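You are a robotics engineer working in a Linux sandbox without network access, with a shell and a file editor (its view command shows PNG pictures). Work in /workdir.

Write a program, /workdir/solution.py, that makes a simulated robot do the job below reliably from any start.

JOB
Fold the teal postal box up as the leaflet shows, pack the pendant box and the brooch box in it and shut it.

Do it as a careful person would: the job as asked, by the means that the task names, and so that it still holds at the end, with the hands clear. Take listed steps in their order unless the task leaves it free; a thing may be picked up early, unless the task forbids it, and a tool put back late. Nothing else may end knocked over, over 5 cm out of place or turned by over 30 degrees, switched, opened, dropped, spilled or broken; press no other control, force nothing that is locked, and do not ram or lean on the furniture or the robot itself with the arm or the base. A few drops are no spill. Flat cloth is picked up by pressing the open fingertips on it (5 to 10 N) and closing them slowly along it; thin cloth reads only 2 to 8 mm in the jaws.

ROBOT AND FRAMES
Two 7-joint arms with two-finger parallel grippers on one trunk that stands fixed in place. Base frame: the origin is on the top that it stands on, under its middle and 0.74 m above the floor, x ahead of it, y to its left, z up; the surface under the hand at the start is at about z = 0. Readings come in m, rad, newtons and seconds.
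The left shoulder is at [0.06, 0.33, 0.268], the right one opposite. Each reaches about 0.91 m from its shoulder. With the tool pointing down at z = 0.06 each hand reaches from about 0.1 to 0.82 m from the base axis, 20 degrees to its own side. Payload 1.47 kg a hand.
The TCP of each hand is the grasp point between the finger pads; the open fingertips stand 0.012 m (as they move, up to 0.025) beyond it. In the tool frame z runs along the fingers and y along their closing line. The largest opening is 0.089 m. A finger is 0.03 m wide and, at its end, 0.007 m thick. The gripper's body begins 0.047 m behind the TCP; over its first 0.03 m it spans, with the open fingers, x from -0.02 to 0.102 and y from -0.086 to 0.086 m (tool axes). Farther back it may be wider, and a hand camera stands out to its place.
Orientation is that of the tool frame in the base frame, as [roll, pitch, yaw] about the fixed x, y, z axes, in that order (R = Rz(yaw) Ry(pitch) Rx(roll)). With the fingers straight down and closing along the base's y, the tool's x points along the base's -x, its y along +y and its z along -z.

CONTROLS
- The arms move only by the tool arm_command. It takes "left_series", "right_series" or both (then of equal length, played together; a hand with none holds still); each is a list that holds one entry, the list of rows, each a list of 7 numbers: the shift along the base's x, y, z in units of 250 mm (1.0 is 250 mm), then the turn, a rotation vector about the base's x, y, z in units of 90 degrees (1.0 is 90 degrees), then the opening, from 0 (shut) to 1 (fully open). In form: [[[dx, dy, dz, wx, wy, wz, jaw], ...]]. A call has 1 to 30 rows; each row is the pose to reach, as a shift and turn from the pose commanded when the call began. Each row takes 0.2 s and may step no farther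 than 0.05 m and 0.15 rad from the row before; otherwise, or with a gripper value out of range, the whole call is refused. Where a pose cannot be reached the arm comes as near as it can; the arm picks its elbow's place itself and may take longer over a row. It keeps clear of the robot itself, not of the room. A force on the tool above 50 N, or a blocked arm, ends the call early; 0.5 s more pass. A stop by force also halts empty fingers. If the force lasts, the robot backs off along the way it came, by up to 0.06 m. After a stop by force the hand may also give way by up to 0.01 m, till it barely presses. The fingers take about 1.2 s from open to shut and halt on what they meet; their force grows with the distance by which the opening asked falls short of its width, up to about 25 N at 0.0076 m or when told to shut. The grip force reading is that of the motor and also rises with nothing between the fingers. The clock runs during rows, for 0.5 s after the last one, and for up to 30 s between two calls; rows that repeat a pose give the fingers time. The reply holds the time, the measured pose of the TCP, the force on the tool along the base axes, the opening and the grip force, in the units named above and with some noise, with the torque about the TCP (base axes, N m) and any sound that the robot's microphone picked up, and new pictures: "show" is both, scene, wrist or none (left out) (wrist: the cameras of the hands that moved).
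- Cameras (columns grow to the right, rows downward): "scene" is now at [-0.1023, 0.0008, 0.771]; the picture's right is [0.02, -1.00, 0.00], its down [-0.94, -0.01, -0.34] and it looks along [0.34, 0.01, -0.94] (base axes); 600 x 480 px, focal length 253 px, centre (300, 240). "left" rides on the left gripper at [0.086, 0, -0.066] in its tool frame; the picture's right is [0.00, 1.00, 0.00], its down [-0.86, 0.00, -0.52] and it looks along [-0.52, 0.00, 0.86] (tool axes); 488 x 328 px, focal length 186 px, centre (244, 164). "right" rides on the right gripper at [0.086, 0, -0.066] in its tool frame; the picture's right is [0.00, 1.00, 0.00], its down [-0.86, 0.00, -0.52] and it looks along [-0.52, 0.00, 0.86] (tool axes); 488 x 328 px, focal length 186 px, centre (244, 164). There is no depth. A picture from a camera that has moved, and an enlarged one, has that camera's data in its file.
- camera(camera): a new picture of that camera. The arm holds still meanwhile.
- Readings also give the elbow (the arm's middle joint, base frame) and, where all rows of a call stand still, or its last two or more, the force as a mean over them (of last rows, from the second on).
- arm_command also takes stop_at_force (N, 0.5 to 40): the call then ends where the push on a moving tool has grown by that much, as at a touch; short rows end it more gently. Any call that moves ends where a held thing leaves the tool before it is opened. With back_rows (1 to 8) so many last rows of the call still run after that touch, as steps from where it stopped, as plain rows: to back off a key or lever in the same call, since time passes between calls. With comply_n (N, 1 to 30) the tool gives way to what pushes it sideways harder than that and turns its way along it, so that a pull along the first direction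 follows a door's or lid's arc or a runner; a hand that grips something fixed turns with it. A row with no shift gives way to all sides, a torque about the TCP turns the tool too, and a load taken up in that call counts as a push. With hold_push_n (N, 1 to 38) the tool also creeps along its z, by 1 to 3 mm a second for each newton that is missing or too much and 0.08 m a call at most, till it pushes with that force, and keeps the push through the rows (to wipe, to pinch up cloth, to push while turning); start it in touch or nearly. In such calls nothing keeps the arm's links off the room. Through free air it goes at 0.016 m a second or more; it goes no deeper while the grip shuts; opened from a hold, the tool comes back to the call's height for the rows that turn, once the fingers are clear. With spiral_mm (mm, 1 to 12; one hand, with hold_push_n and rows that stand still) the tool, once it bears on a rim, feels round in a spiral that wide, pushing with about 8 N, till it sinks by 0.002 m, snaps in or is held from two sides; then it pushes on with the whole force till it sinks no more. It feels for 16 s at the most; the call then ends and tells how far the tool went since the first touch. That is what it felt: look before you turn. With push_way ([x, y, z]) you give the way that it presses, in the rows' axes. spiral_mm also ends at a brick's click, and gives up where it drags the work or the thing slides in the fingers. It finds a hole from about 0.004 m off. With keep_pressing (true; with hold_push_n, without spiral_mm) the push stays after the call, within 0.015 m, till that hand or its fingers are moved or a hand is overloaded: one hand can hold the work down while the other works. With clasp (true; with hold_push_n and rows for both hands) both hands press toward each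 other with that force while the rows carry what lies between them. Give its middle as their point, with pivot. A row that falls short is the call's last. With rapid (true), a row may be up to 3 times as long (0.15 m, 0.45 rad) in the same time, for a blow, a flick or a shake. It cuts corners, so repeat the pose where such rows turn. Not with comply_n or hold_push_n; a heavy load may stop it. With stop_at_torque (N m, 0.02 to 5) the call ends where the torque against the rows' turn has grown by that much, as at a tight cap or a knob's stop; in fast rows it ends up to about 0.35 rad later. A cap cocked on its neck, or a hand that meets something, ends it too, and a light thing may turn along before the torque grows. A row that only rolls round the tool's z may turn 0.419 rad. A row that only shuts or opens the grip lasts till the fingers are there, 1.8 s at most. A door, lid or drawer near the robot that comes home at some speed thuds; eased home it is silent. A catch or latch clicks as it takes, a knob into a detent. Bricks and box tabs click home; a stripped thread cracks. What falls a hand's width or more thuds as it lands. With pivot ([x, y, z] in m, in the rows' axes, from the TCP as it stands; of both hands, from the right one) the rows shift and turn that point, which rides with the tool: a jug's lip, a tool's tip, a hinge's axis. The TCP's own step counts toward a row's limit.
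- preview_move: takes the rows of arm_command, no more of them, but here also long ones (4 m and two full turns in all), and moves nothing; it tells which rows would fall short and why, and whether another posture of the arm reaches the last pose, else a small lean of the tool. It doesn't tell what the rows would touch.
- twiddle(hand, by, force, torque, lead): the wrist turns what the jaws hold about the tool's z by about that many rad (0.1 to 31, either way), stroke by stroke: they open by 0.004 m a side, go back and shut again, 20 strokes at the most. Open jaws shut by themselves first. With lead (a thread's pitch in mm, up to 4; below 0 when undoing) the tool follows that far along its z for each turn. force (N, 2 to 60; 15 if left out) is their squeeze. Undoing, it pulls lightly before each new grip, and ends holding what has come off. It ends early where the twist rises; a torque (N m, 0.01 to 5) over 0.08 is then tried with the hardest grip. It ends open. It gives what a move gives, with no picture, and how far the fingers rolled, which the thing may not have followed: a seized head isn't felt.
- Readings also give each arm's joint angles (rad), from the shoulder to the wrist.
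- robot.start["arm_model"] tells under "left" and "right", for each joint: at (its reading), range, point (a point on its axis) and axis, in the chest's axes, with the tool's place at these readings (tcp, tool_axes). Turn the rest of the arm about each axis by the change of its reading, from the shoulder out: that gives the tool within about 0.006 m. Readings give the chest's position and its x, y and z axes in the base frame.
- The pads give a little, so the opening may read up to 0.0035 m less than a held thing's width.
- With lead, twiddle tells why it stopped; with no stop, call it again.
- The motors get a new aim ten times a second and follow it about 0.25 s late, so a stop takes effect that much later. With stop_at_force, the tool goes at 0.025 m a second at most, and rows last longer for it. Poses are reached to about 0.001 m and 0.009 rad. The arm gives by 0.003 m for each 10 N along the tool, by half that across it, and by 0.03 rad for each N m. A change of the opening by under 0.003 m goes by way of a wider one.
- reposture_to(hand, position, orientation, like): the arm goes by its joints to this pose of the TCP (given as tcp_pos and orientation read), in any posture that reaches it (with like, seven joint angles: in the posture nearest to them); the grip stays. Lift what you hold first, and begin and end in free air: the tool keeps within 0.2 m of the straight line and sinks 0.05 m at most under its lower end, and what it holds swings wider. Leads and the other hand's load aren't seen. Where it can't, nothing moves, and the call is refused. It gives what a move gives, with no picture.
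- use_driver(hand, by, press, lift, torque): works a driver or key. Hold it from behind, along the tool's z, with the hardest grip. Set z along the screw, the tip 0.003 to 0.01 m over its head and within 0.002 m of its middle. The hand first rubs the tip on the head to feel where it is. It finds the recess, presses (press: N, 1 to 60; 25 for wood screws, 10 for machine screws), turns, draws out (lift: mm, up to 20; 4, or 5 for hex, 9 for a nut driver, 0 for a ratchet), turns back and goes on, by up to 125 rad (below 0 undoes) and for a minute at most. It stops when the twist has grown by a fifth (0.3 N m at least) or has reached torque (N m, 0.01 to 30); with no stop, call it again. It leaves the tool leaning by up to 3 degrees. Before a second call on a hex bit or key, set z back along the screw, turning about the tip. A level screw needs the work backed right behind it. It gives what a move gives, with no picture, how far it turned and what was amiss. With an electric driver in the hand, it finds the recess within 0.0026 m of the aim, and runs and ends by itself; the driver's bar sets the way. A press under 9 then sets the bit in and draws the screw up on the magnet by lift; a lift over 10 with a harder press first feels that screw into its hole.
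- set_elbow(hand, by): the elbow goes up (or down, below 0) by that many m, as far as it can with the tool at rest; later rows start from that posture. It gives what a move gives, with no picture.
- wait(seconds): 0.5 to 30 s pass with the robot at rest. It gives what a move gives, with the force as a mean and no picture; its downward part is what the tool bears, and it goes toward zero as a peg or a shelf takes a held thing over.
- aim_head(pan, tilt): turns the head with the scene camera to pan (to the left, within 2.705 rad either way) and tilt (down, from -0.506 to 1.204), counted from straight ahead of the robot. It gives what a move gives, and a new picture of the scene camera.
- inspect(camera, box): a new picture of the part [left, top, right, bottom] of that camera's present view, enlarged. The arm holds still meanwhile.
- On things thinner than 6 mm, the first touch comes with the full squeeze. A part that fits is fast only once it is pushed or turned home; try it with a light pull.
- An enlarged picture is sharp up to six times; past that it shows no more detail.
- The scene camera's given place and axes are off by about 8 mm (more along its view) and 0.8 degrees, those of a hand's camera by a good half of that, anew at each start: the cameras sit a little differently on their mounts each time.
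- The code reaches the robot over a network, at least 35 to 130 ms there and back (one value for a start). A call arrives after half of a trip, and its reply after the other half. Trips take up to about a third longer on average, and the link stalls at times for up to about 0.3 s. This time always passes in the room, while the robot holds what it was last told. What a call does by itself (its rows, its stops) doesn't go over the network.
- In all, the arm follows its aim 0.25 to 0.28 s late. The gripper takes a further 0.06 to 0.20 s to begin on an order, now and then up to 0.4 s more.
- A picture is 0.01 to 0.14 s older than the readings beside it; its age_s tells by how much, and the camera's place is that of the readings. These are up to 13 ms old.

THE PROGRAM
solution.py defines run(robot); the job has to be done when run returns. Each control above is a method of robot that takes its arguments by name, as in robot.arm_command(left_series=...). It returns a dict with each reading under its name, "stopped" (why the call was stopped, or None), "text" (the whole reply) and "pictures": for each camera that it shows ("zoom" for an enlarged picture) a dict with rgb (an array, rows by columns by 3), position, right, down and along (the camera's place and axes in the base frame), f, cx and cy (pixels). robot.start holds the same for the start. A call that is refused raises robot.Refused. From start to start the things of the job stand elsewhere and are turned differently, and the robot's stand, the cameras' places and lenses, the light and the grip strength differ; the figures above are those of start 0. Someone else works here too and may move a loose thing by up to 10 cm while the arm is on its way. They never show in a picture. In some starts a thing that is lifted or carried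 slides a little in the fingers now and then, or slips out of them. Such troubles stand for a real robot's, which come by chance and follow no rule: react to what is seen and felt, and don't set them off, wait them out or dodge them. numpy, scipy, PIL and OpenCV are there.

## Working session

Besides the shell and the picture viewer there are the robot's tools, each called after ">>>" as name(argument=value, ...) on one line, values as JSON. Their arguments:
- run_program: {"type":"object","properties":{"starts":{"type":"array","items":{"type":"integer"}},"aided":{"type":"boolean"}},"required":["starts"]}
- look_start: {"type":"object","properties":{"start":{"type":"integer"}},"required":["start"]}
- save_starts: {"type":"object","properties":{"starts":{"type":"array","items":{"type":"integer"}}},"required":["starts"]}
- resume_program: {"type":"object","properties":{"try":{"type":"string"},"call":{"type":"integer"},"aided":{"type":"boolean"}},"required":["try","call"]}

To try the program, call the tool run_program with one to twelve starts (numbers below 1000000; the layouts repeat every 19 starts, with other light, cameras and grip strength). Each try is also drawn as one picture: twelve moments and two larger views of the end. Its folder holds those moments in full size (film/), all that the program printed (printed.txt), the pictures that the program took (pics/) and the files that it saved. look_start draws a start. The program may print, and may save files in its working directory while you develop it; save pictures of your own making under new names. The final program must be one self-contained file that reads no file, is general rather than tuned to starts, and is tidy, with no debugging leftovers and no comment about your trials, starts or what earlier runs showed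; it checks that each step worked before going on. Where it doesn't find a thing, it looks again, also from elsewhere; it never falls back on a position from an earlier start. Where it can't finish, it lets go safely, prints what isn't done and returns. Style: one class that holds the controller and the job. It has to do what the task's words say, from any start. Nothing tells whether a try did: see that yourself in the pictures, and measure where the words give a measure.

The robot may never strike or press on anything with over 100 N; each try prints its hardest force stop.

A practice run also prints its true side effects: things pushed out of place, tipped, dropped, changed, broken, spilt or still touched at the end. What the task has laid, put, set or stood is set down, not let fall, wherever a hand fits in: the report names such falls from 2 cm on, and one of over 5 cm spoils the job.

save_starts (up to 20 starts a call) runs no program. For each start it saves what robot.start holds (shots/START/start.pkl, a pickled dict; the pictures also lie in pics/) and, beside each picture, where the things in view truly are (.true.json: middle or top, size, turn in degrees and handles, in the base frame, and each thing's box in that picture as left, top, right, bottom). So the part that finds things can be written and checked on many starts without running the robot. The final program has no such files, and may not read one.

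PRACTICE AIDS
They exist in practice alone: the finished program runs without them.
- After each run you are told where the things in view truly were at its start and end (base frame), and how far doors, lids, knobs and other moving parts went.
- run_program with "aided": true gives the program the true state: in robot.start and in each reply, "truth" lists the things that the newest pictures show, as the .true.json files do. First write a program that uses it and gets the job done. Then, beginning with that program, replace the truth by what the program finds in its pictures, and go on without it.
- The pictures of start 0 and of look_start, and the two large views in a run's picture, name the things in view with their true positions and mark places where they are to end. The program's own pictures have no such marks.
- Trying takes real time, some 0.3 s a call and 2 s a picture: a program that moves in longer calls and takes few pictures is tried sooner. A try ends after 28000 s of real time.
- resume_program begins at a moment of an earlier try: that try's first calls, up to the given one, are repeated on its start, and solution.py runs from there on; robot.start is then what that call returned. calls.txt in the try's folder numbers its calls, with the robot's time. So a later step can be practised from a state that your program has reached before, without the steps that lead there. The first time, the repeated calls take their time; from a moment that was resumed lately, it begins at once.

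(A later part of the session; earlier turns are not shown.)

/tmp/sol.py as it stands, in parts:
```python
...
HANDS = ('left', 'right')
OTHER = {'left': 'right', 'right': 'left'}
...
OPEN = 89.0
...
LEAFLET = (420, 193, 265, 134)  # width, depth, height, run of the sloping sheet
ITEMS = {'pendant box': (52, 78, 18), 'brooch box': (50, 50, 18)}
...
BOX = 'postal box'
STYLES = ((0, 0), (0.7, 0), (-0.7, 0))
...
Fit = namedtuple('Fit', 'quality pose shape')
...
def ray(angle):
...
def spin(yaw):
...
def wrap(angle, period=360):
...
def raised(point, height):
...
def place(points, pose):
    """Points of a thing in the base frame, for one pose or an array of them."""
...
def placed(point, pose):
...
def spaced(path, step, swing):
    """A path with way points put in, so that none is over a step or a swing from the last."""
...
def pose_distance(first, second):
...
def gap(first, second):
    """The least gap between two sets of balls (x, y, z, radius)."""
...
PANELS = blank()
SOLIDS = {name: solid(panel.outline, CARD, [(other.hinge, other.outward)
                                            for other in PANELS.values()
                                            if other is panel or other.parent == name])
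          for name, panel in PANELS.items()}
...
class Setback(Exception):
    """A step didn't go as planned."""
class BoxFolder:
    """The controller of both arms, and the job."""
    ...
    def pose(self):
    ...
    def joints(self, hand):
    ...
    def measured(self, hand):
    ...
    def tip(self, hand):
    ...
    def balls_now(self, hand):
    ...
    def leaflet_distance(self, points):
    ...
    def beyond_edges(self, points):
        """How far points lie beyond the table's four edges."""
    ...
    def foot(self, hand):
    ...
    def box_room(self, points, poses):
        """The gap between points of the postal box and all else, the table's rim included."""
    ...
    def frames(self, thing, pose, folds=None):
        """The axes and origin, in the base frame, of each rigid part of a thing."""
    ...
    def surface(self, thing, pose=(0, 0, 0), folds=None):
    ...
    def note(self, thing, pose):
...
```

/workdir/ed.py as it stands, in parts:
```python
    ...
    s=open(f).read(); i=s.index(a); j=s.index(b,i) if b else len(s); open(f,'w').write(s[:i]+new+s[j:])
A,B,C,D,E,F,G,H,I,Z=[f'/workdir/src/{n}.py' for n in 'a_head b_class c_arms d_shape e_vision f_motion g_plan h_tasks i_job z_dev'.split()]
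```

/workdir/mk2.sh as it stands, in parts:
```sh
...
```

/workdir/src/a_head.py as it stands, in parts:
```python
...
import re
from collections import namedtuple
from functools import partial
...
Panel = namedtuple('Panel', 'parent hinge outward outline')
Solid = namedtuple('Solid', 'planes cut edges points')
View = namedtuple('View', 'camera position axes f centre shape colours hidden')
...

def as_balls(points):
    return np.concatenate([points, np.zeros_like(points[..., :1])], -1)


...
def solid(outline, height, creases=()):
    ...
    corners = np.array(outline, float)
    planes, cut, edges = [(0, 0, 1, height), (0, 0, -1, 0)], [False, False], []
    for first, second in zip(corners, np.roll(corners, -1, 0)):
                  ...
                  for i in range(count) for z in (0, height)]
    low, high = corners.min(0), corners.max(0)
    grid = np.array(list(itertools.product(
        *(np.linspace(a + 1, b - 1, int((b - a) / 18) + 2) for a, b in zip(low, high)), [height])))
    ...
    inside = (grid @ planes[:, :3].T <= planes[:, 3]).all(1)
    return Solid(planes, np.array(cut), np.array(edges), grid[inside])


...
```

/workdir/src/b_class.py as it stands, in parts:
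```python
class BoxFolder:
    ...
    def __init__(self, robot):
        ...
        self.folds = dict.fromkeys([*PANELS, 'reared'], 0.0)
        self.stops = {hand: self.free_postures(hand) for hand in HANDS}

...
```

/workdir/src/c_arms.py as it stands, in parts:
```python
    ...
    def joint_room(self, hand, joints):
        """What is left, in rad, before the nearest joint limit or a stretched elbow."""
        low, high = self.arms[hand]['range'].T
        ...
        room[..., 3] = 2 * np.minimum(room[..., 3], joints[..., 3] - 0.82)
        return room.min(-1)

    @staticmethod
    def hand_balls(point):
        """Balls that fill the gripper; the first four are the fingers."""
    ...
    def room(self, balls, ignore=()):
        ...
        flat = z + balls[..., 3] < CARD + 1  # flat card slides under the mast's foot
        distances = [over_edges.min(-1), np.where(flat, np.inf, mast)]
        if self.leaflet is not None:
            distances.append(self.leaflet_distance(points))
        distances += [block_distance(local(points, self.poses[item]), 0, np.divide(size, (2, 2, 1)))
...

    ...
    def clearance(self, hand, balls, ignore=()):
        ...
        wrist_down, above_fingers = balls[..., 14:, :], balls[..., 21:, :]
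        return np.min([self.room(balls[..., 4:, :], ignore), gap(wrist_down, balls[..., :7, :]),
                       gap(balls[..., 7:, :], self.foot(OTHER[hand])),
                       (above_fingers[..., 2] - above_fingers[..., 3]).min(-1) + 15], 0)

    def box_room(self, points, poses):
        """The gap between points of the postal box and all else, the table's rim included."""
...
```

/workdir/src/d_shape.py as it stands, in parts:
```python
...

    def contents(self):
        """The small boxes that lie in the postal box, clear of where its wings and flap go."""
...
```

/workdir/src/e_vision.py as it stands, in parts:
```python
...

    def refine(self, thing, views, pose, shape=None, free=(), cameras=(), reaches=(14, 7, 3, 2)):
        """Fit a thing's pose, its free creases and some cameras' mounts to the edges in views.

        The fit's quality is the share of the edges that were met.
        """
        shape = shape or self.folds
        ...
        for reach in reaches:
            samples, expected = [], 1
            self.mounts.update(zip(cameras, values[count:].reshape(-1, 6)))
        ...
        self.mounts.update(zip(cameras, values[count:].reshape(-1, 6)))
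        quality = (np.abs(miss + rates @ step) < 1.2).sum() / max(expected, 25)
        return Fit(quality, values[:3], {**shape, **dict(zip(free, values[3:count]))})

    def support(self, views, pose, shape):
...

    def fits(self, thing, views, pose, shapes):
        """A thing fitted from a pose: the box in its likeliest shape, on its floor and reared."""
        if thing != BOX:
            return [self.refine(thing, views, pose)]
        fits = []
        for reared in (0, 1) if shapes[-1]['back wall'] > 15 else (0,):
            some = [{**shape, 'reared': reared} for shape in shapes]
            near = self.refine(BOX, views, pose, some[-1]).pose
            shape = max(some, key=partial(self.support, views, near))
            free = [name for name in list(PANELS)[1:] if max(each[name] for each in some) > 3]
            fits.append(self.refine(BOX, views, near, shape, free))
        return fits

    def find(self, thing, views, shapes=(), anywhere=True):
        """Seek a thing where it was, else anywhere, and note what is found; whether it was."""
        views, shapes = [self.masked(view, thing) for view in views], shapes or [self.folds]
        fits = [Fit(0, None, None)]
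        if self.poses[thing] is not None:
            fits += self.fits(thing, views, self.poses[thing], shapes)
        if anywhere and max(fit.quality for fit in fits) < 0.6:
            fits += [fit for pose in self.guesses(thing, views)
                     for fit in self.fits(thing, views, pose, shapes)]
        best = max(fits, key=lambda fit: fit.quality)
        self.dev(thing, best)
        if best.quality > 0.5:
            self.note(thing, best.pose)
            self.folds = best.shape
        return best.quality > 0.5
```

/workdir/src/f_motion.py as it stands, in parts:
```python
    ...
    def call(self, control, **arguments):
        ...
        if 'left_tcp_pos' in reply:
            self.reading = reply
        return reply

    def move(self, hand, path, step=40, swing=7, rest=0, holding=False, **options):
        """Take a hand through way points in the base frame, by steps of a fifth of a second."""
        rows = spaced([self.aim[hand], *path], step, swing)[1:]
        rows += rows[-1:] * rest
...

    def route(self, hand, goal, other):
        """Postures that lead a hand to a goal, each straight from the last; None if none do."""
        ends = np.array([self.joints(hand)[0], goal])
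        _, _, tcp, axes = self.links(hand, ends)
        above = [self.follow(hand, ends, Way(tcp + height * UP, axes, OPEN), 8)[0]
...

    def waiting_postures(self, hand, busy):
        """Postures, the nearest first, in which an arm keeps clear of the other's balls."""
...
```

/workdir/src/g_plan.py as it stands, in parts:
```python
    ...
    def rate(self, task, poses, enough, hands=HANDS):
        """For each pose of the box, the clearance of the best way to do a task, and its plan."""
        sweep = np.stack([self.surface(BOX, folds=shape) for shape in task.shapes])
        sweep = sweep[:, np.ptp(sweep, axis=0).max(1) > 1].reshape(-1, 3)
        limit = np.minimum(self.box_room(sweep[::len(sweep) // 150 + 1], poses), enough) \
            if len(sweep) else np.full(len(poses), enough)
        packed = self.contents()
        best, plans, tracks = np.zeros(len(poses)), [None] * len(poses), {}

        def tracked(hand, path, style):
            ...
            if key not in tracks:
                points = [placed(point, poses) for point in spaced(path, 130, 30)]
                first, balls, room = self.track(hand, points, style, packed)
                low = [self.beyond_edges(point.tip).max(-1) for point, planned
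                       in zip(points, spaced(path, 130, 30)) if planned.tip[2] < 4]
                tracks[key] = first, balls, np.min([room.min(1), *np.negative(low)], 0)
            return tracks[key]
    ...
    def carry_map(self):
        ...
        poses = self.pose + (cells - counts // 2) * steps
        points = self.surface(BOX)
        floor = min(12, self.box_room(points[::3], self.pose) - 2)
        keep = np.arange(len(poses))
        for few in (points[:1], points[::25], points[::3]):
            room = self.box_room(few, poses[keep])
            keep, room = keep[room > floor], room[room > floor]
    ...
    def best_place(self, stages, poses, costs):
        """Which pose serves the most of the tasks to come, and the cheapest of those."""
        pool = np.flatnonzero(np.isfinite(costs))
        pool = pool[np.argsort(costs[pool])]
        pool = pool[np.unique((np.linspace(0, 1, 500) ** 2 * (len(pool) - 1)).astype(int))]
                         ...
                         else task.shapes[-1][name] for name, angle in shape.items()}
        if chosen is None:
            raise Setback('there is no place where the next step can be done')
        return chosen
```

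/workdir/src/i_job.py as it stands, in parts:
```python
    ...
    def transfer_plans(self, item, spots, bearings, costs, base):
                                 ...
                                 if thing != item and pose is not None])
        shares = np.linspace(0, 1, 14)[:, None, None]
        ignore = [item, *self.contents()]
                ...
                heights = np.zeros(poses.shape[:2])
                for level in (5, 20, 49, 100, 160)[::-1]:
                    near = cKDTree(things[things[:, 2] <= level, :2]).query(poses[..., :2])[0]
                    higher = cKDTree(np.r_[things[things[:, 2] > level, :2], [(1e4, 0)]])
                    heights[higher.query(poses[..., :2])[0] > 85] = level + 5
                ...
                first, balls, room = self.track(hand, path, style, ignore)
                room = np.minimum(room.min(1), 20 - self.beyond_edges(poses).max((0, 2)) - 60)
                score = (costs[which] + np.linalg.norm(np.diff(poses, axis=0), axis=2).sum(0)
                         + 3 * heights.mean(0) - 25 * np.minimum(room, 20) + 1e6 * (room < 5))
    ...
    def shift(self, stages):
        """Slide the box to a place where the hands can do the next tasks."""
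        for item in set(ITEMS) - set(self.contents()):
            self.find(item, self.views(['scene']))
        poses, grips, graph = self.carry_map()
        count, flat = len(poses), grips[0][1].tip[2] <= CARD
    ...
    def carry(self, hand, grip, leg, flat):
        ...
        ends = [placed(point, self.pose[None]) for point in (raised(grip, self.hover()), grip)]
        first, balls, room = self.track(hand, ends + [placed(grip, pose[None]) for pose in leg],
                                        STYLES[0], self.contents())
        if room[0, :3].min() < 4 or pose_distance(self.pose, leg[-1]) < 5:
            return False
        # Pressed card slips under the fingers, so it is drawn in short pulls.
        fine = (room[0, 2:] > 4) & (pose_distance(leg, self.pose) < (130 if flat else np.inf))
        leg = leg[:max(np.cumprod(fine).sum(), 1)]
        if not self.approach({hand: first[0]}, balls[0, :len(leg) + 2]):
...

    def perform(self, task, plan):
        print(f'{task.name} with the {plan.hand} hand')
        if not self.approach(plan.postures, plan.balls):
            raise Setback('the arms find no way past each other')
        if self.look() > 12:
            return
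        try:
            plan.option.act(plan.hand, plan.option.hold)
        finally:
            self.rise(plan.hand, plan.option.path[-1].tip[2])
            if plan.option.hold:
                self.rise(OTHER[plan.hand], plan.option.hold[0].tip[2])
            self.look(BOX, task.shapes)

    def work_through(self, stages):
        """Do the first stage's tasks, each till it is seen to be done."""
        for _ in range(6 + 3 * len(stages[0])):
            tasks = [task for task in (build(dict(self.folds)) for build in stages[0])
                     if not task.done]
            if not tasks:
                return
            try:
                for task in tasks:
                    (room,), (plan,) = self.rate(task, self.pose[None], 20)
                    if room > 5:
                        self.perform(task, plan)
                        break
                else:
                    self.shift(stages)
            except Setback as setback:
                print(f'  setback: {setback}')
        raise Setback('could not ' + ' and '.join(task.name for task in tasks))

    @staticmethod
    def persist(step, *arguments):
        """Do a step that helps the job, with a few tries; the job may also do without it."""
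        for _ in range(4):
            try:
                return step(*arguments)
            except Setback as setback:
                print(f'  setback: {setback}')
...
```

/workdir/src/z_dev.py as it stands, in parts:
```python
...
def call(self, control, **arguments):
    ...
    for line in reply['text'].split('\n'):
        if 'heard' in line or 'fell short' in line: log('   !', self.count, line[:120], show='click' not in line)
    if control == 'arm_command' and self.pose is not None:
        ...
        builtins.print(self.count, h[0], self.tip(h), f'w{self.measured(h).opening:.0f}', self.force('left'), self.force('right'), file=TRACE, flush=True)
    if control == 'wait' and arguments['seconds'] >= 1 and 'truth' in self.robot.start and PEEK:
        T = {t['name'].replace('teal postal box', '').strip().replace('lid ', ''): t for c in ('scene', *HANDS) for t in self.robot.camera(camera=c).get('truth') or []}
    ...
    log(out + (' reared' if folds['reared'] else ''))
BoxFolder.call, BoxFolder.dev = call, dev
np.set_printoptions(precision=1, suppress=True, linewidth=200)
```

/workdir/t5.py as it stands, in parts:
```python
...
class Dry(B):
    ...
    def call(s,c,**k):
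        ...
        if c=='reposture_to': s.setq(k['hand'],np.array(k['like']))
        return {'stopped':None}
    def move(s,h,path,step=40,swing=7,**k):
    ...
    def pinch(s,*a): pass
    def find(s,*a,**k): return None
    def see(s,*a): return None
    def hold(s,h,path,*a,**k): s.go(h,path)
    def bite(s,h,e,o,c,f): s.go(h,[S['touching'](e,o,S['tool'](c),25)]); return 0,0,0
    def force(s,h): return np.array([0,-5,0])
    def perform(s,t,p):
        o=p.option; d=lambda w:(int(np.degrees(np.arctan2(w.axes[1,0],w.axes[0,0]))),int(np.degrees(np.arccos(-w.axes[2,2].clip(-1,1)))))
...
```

```bash
cd /workdir && export OMP_NUM_THREADS=1 && cat > /tmp/e.py <<'E'
import sys; sys.path.insert(0,'/workdir')
from ed import *
sub(B,"        self.stops = {hand","        self.barred = {hand: [] for hand in HANDS}\n        self.bad_places = []\n        self.stops = {hand")
# arms
sub(C,'''before the nearest joint limit or a stretched elbow."""''','''before a joint limit, a stretched elbow or a barred posture."""''')
sub(C,'''        return room.min(-1)

    @staticmethod
    def hand_balls''','''        return np.min([room.min(-1), *(np.abs(joints - barred).max(-1) - 0.15
                                       for barred in self.barred[hand])], 0)

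    @staticmethod
    def hand_balls''')
sub(C,"distances = [over_edges.min(-1), np.where","distances = [over_edges.min(-1) - 8, np.where")
sub(C,"distances.append(self.leaflet_distance(points))","distances.append(self.leaflet_distance(points) - 6)")
sub(C,'''        return np.min([self.room(balls[..., 4:, :], ignore), gap(wrist_down, balls[..., :7, :]),
                       gap(balls[..., 7:, :], self.foot(OTHER[hand])),''','''        return np.min([self.room(balls[..., 4:, :], ignore),
                       gap(wrist_down, balls[..., :7, :]) - 12,
                       gap(balls[..., 7:, :], self.foot(OTHER[hand])) - 25,''')
cut(C,"    def box_room(",None,'''    def box_room(self, points, poses, ignore=()):
        """The gap between points of a box and all else, the table's rim included."""
        balls = as_balls(place(points, poses))
        lying = np.where(points[:, 2] < 8, -self.beyond_edges(balls[..., :3]).max(-1), np.inf)
        feet = np.r_[self.foot('left'), self.foot('right')]
        return np.min([self.room(balls, [*ignore, *self.contents()]), gap(balls, feet),
                       lying.min(-1)], 0)

''')
sub(D,'''    def contents(self):''','''    def rim(self, thing, folds=None):
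        """Points along the edges of a thing's parts, in its own frame, corners included."""
        return np.concatenate([SOLIDS[name].rim @ axes.T + origin for name, (axes, origin)
                               in self.frames(thing, np.zeros(3), folds).items()])

    def contents(self):''')
sub(A,"'planes cut edges points')","'planes cut edges rim points')")
sub(A,"planes, cut, edges = [(0, 0, 1, height), (0, 0, -1, 0)], [False, False], []","planes, cut, edges, rim = [(0, 0, 1, height), (0, 0, -1, 0)], [False, False], [], []")
sub(A,"    low, high = corners.min(0), corners.max(0)\n","""        rim += [(*point, height)
                for point in np.linspace(first, second, int(length / 40) + 1, endpoint=False)]
    low, high = corners.min(0), corners.max(0)
""")
sub(A,"np.array(edges), grid[inside])","np.array(edges), np.array(rim), grid[inside])")
# motion
sub(F,'''            self.reading = reply
        return reply
''','''            self.reading = reply
        for hand, reason in re.findall(r'(left|right) hand (out of reach.*)', reply['text']):
            self.barred[hand].append(self.joints(hand)[0])
            reply['stopped'] = reason
        return reply
''')
sub(F,'''    def route(self, hand, goal, other):
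        """Postures that lead a hand to a goal, each straight from the last; None if none do."""
        ends = np.array([self.joints(hand)[0], goal])
''','''    def route(self, hand, ends, other):
        """Postures that lead from one to another, each straight from the last; None if none do."""
''')
cut(F,"    def waiting_postures(",None,'''    def travel(self, *legs):
        """Go to a series of (hand, posture), if the whole series is clear; whether it is."""
        now, routes = {hand: self.joints(hand) for hand in HANDS}, []
        for hand, goal in legs:
            other = self.balls(OTHER[hand], now[OTHER[hand]], self.aim[OTHER[hand]].opening)[0]
            routes.append(self.route(hand, np.r_[now[hand], [goal]], other))
            if routes[-1] is None:
                return False
            now[hand] = goal[None]
        for (hand, _), postures in zip(legs, routes):
            self.swing_through(hand, postures)
        return True

    def waiting_postures(self, hand, busy, wide):
        """A few postures, the nearest first, in which an arm keeps wide of the other's balls."""
        stops = np.r_[self.joints(hand), self.stops[hand]]
        busy = busy[..., 4:, :].reshape(-1, 4)
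        room = np.minimum(self.airspace(hand, stops, busy[:5]) + wide - 40,
                          gap(self.balls(hand, stops, OPEN)[:, 4:], busy))
        order = np.argsort(np.abs(stops - stops[0]).sum(1) + np.maximum(wide - room, 0))
        return stops[order[room[order] > 10][:30:6]]

    def rest(self, skip=0):
        """Draw the arms back, out of each other's way and of the scene camera's."""
        for hand in HANDS * 2:
            clear = self.airspace(hand, self.stops[hand], self.balls_now(OTHER[hand])) > 35
            for goal in self.stops[hand][clear][skip:][:2]:
                if np.abs(goal - self.joints(hand)).max() < 0.1 or self.travel((hand, goal)):
                    break

    def approach(self, goals, busy):
        """Bring the hands to postures, if they can; one without keeps clear of the busy balls."""
        def series():
            choices = [goals]
            for hand in set(HANDS) - set(goals):
                choices = [{**goals, hand: posture}
                           for posture in self.waiting_postures(hand, busy, 40)]
            for choice, order in itertools.product(choices, (HANDS, HANDS[::-1])):
                yield [(hand, choice[hand]) for hand in order]
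            for choice, first in itertools.product(choices[:1], goals):
                second = OTHER[first]
                ends = self.balls(first, np.r_[self.joints(first), [goals[first]]], OPEN)
                for aside in self.waiting_postures(second, ends, 120):
                    yield (second, aside), (first, choice[first]), (second, choice[second])

        if any(self.travel(*legs) for legs in series()):
            return True
        self.rest()
        return any(self.travel(*legs) for legs in series())

''')
# planning
sub(G,'''        sweep = np.stack([self.surface(BOX, folds=shape) for shape in task.shapes])
        sweep = sweep[:, np.ptp(sweep, axis=0).max(1) > 1].reshape(-1, 3)
        limit = np.minimum(self.box_room(sweep[::len(sweep) // 150 + 1], poses), enough) \\
            if len(sweep) else np.full(len(poses), enough)
        packed = self.contents()
''','''        sweep = np.stack([self.rim(BOX, shape) for shape in task.shapes])
        sweep = sweep[:, np.ptp(sweep, axis=0).max(1) > 1].reshape(-1, 3)
        limit = np.full(len(poses), enough)
        if len(sweep):
            limit = np.minimum(limit, self.box_room(thinned(sweep, 20), poses))
        packed, pace = self.contents(), (130, 30) if len(poses) > 1 else (40, 10)
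''')
sub(G,'''                points = [placed(point, poses) for point in spaced(path, 130, 30)]
                first, balls, room = self.track(hand, points, style, packed)
                low = [self.beyond_edges(point.tip).max(-1) for point, planned
                       in zip(points, spaced(path, 130, 30)) if planned.tip[2] < 4]
''','''                points = [placed(point, poses) for point in spaced(path, *pace)]
                first, balls, room = self.track(hand, points, style, packed)
                low = [self.beyond_edges(point.tip).max(-1) for point in points
                       if point.tip[0, 2] < 4]
''')
sub(A,'''def as_balls(points):''','''def thinned(points, cell):
    """One of the points from each cell of a grid, the outermost."""
    points = points[np.argsort(-np.linalg.norm(points, axis=1))]
    return points[np.sort(np.unique(points // cell, axis=0, return_index=True)[1])]


def as_balls(points):''')
sub(G,'''        points = self.surface(BOX)
        floor = min(12, self.box_room(points[::3], self.pose) - 2)
        keep = np.arange(len(poses))
        for few in (points[:1], points[::25], points[::3]):
''','''        points = thinned(self.rim(BOX), 20)
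        floor = min(12, self.box_room(points, self.pose) - 2)
        keep = np.arange(len(poses))
        for few in (points[-1:], points[::12], points):
''')
sub(G,'''        pool = np.flatnonzero(np.isfinite(costs))
''','''        pool = np.flatnonzero(np.isfinite(costs) & np.all(
            [pose_distance(poses, pose) > 30 for pose in self.bad_places], 0))
''')
# vision
sub(E,'''free=(), cameras=(), reaches=(14, 7, 3, 2)):''','''free=(), cameras=(), reaches=(14, 7, 3, 2)):''')
sub(E,'''        The fit's quality is the share of the edges that were met.
''','''        The fit tells how many samples of the edges were met, and how many should be in sight.
''')
sub(E,"samples, expected = [], 1","samples, expected = [], 0")
sub(E,'''        quality = (np.abs(miss + rates @ step) < 1.2).sum() / max(expected, 25)
        return Fit(quality, values[:3], {**shape, **dict(zip(free, values[3:count]))})
''','''        met = (np.abs(miss + rates @ step) < 1.2).sum()
        return Fit(met / max(expected, least), values[:3],
                   {**shape, **dict(zip(free, values[3:count]))})
''')
sub(E,'''        The fit tells how many samples of the edges were met, and how many should be in sight.
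''','''        The fit's quality is the share of the edges' samples that were met, of some at least.
''')
sub(E,'''    def refine(self, thing, views, pose, shape=None, free=(), cameras=(), reaches=(14, 7, 3, 2)):''',
'''    def refine(self, thing, views, pose, shape=None, free=(), cameras=(), reaches=(14, 7, 3, 2),
               least=25):''')
cut(E,"    def fits(",None,'''    def fits(self, thing, views, pose, shapes):
        """A thing fitted from a pose: the box in its likeliest shape, on its floor and reared."""
        if thing != BOX:
            known = pose is self.poses[thing]
            return [self.refine(thing, views, pose, least=25 if known else 65)]
        fits = []
        for reared in (0, 1) if shapes[-1]['back wall'] > 15 else (0,):
            some = [{**shape, 'reared': reared} for shape in shapes]
            near = self.refine(BOX, views, pose, some[-1]).pose
            shape = max(some, key=partial(self.support, views, near))
            free = [name for name in list(PANELS)[1:] if max(each[name] for each in some) > 3]
            fits.append(self.refine(BOX, views, near, shape, free, least=100))
        return fits

    def find(self, thing, views, shapes=(), anywhere=True):
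        """Seek a thing where it was, else anywhere, and note what is found; whether it was."""
        views, shapes = [self.masked(view, thing) for view in views], shapes or [self.folds]
        fits = [Fit(0, None, None)]
        if self.poses[thing] is not None:
            fits += self.fits(thing, views, self.poses[thing], shapes)
        if anywhere and max(fit.quality for fit in fits) < 0.6:
            fits += [fit for pose in self.guesses(thing, views)
                     for fit in self.fits(thing, views, pose, shapes)]
        best = max(fits, key=lambda fit: fit.quality)
        self.dev(thing, best)
        if best.quality > 0.5:
            self.note(thing, best.pose)
            self.folds = best.shape
        return best.quality > 0.5

    def check_on(self, item, view):
        """Seek a small box afresh if its place is in plain sight."""
        pixels = None if self.poses[item] is None else self.project(
            view, self.surface(item, self.poses[item]))
        if pixels is None or self.sample(self.masked(view, item).hidden, pixels, 1).mean() < 0.2:
            self.find(item, [view])

''')
# job
sub(I,'''        for item in set(ITEMS) - set(self.contents()):
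            self.find(item, self.views(['scene']))
''','''        self.bad_places.append(self.pose)
        view = self.see('scene')
        for item in set(ITEMS) - set(self.contents()):
            self.check_on(item, view)
''')
sub(I,'''                for level in (5, 20, 49, 100, 160)[::-1]:
                    near = cKDTree(things[things[:, 2] <= level, :2]).query(poses[..., :2])[0]
''','''                for level in (160, 100, 50, 46, 20, 5):
''')
sub(I,'''                room = np.minimum(room.min(1), 20 - self.beyond_edges(poses).max((0, 2)) - 60)
''','''                room = np.min([room.min(1), -self.beyond_edges(poses).max((0, 2)) - 40,
                               self.box_room(self.rim(item), poses[2:], [item]).min(0)], 0)
''')
sub(I,"shares = np.linspace(0, 1, 14)[:, None, None]","shares = np.linspace(0, 1, 20)[:, None, None]")
sub(I,'''        first, balls, room = self.track(hand, ends + [placed(grip, pose[None]) for pose in leg],
                                        STYLES[0], self.contents())
''','''        first, balls, room = self.track(hand, ends + [placed(grip, pose[None]) for pose in leg],
                                        STYLES[0], self.contents())
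        exits = self.track(hand, [placed(raised(grip, self.hover()), leg)], STYLES[0],
                           self.contents())[2]
''')
sub(I,'''        fine = (room[0, 2:] > 4) & (pose_distance(leg, self.pose) < (130 if flat else np.inf))
''','''        fine = (room[0, 2:] > 4) & (exits[:, 0] > 4) & (
            pose_distance(leg, self.pose) < (130 if flat else np.inf))
''')
cut(I,"    def perform(","    @staticmethod\n    def persist",'''    def perform(self, task, plan):
        print(f'{task.name} with the {plan.hand} hand')
        if not self.approach(plan.postures, plan.balls):
            self.barred[plan.hand].append(plan.postures[plan.hand])
            raise Setback('the arms find no way past each other')
        if self.look() > 12:
            return
        try:
            plan.option.act(plan.hand, plan.option.hold)
        finally:
            self.rise(plan.hand, plan.option.path[-1].tip[2])
            if plan.option.hold:
                self.rise(OTHER[plan.hand], plan.option.hold[0].tip[2])
            self.look(BOX, task.shapes)

    def forget_setbacks(self):
        self.barred, self.bad_places = {hand: [] for hand in HANDS}, []

    def work_through(self, stages):
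        """Do the first stage's tasks, each till it is seen to be done."""
        tries = Counter()
        self.forget_setbacks()
        for _ in range(10 + 3 * len(stages[0])):
            tasks = [task for task in (build(dict(self.folds)) for build in stages[0])
                     if not task.done]
            if not tasks:
                return
            try:
                for task in tasks:
                    (room,), (plan,) = self.rate(task, self.pose[None], 20)
                    if room > 5:
                        tries[task.name] += 1
                        if tries[task.name] % 3 == 0:
                            self.barred[plan.hand].append(plan.postures[plan.hand])
                        self.perform(task, plan)
                        break
                else:
                    self.shift(stages)
            except Setback as setback:
                print(f'  setback: {setback}')
        raise Setback('could not ' + ' and '.join(task.name for task in tasks))

''')
sub(G,'''        if chosen is None:
            raise''','''        if chosen is None:
            self.forget_setbacks()
            raise''')
sub(A,"from collections import namedtuple","from collections import Counter, namedtuple")
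# dev
sub(Z,"'fell short' in line","'out of reach' in line")
sub(Z,"    if control == 'wait' and","""    if control in ('arm_command', 'reposture_to') and self.leaflet is not None:
        for h in HANDS:
            b = self.balls_now(h); c = self.room(b[None, 4:], list(ITEMS))[0]
            if c < 0: log('   tight', self.count, h, round(c), np.argmin([self.room(x[None], list(ITEMS)) for x in b[4:]]) + 4, self.measured(h).tip)
    for t in reply.get('truth') or []:
        if t['name'] == 'postal box leaflet' and self.leaflet is not None:
            now = np.r_[np.array(t['centre'][:2]) * 1000, t['yaw']]
            if np.abs(now - getattr(self, 'leaf', 0)).max() > 1.5:
                self.leaf = now; e = self.leaflet + np.r_[ray(self.leaflet[2] + 90) * 96.5, 0] - now
                log('   LEAFLET', self.count, now, 'est err', e[:2] @ spin(now[2])[:2, :2], round(wrap(e[2], 180), 1))
    if control == 'wait' and""")
sub(Z,"BoxFolder.call, BoxFolder.dev","""import pickle, copy
_find = BoxFolder.find
STATES = open('states.pkl', 'wb')
def find(self, thing, views, shapes=(), anywhere=True):
    keep = {k: getattr(self, k, None) for k in ('aim', 'mounts', 'greys', 'table', 'edge_heights', 'leaflet', 'poses', 'folds', 'count', 'truth')}
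    keep['aim'] = {h: tuple(w) for h, w in self.aim.items()}
    keep['reading'] = {k: v for k, v in self.reading.items() if k not in ('pictures', 'truth', 'text')}
    pickle.dump((keep, thing, [v.camera for v in views], list(shapes)), STATES); STATES.flush()
    return _find(self, thing, views, shapes, anywhere)
BoxFolder.find = find
BoxFolder.call, BoxFolder.dev""")
sub('/workdir/t5.py',"    def find(s,*a,**k): return None\n","    def find(s,*a,**k): return None\n    def check_on(s,*a): pass\n")
sub('/workdir/t5.py',"return {'stopped':None}","return {'stopped':None,'text':''}")
E
python3 /tmp/e.py && (timeout 550 python3 t5.py 3 4 14 > /tmp/o1 2>&1 & timeout 550 python3 t5.py 0 1 17 > /tmp/o2 2>&1; wait; cat /tmp/o1 /tmp/o2)
```

```text
== 3 [237.5 264.2 210.6]Traceback (most recent call last):
  File "/workdir/t5.py", line 46, in <module>
    for it in S['ITEMS']: g.clear_away(it)
                          ~~~~~~~~~~~~^^^^
  File "/tmp/sol.py", line 1647, in clear_away
    self.transfer(item, spots[best], np.arange(0, 360, 45), costs[best])
    ~~~~~~~~~~~~~^^^^^^^^^^^^^^^^^^^^^^^^^^^^^^^^^^^^^^^^^^^^^^^^^^^^^^^
  File "/tmp/sol.py", line 1605, in transfer
    for hand, first, balls, path, end in self.transfer_plans(item, spots, bearings, costs, base):
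                                         ~~~~~~~~~~~~~~~~~~~^^^^^^^^^^^^^^^^^^^^^^^^^^^^^^^^^^^^
  File "/tmp/sol.py", line 1592, in transfer_plans
    self.box_room(self.rim(item), poses[2:], [item]).min(0)], 0)
    ~~~~~~~~~~~~~^^^^^^^^^^^^^^^^^^^^^^^^^^^^^^^^^^^
  File "/tmp/sol.py", line 426, in box_room
    balls = as_balls(place(points, poses))
                     ~~~~~^^^^^^^^^^^^^^^
  File "/tmp/sol.py", line 103, in place
    return points @ np.swapaxes(spin(pose[..., 2]), -1, -2) + (pose * [1, 1, 0])[..., None, :]
                                ~~~~^^^^^^^^^^^^^^
  File "/tmp/sol.py", line 67, in spin
    return turn(np.multiply.outer(yaw, UP))
  File "/tmp/sol.py", line 58, in turn
    return Rotation.from_rotvec(np.radians(vector)).as_matrix()
           ~~~~~~~~~~~~~~~~~~~~^^^^^^^^^^^^^^^^^^^^
  File "scipy/spatial/transform/_rotation.pyx", line 1280, in scipy.spatial.transform._rotation.Rotation.from_rotvec
ValueError: Expected `rot_vec` to have shape (3,) or (N, 3), got (18, 600, 3)
== 0 [152.8 -29.8 282.3]Traceback (most recent call last):
  File "/workdir/t5.py", line 46, in <module>
    for it in S['ITEMS']: g.clear_away(it)
                          ~~~~~~~~~~~~^^^^
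  File "/tmp/sol.py", line 1647, in clear_away
    self.transfer(item, spots[best], np.arange(0, 360, 45), costs[best])
    ~~~~~~~~~~~~~^^^^^^^^^^^^^^^^^^^^^^^^^^^^^^^^^^^^^^^^^^^^^^^^^^^^^^^
  File "/tmp/sol.py", line 1605, in transfer
    for hand, first, balls, path, end in self.transfer_plans(item, spots, bearings, costs, base):
                                         ~~~~~~~~~~~~~~~~~~~^^^^^^^^^^^^^^^^^^^^^^^^^^^^^^^^^^^^
  File "/tmp/sol.py", line 1592, in transfer_plans
    self.box_room(self.rim(item), poses[2:], [item]).min(0)], 0)
    ~~~~~~~~~~~~~^^^^^^^^^^^^^^^^^^^^^^^^^^^^^^^^^^^
  File "/tmp/sol.py", line 426, in box_room
    balls = as_balls(place(points, poses))
                     ~~~~~^^^^^^^^^^^^^^^
  File "/tmp/sol.py", line 103, in place
    return points @ np.swapaxes(spin(pose[..., 2]), -1, -2) + (pose * [1, 1, 0])[..., None, :]
                                ~~~~^^^^^^^^^^^^^^
  File "/tmp/sol.py", line 67, in spin
    return turn(np.multiply.outer(yaw, UP))
  File "/tmp/sol.py", line 58, in turn
    return Rotation.from_rotvec(np.radians(vector)).as_matrix()
           ~~~~~~~~~~~~~~~~~~~~^^^^^^^^^^^^^^^^^^^^
  File "scipy/spatial/transform/_rotation.pyx", line 1280, in scipy.spatial.transform._rotation.Rotation.from_rotvec
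ValueError: Expected `rot_vec` to have shape (3,) or (N, 3), got (18, 600, 3)
```

```bash
cd /workdir && export OMP_NUM_THREADS=1 && cat > /tmp/e.py <<'E'
import sys; sys.path.insert(0,'/workdir')
from ed import *
sub(I,'''                room = np.min([room.min(1), -self.beyond_edges(poses).max((0, 2)) - 40,
                               self.box_room(self.rim(item), poses[2:], [item]).min(0)], 0)
''','''                swept = np.array([self.box_room(self.rim(item), some, [item]) for some in poses])
                room = np.minimum(room.min(1), swept.min(0) + np.maximum(8 - swept[0], 0))
''')
E
python3 /tmp/e.py && (timeout 570 python3 t5.py 3 4 14 > /tmp/o1 2>&1 & timeout 570 python3 t5.py 0 1 17 > /tmp/o2 2>&1; wait; cat /tmp/o1 /tmp/o2)
```

```text
== 3 [237.5 264.2 210.6] > [413. 264. 171.] > [363. 314. 171.] > [363. 339.  31.]   DONE 243 60s
== 4 [194.1 -12.4  80.9]      !! -1 joint right [ 2.6 -0.2 -1.5  3.   0.3 -0.3  2.5] [193.1 -18.6   9.1] fold the right side 24
 > [ 244. -162.   11.] > [169.  88.  81.] > [ 269. -212.   21.] > [244. -37.   1.] > [ 269. -187.   21.]   DONE 289 70s
== 14 [244.  266.9 207.3] > [419. 217. 137.] > [494. 242. 107.] > [369. 192. 147.]   DONE 252 50s
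== 0 [152.8 -29.8 282.3]      !! -1 joint left [ 1.3 -0.3 -0.1  3.   0.2  0.1 -0.3] [171.9  23.3  54.3] fold the right side 22
 > [278.  45. 362.]      !! -1.9366199540742173 room left [ 0.4 -0.9 -0.1  3.   0.7  0.9  1.5] [274.4 128.3 164.2] fold the back wall 9
 > [ 303. -205.  392.]   DONE 246 47s
== 1 [224.5  26.8  85.3] > [ 224. -123.   45.] > [274. -73.   5.] > [299. -98.  25.]   DONE 243 40s
== 17 [240.6  84.2  86.7] > [291. 259. 177.] > [291. 209. 177.]   DONE 231 27s
```

```bash
cd /workdir && sh mk2.sh
```

```text
(no output)
```

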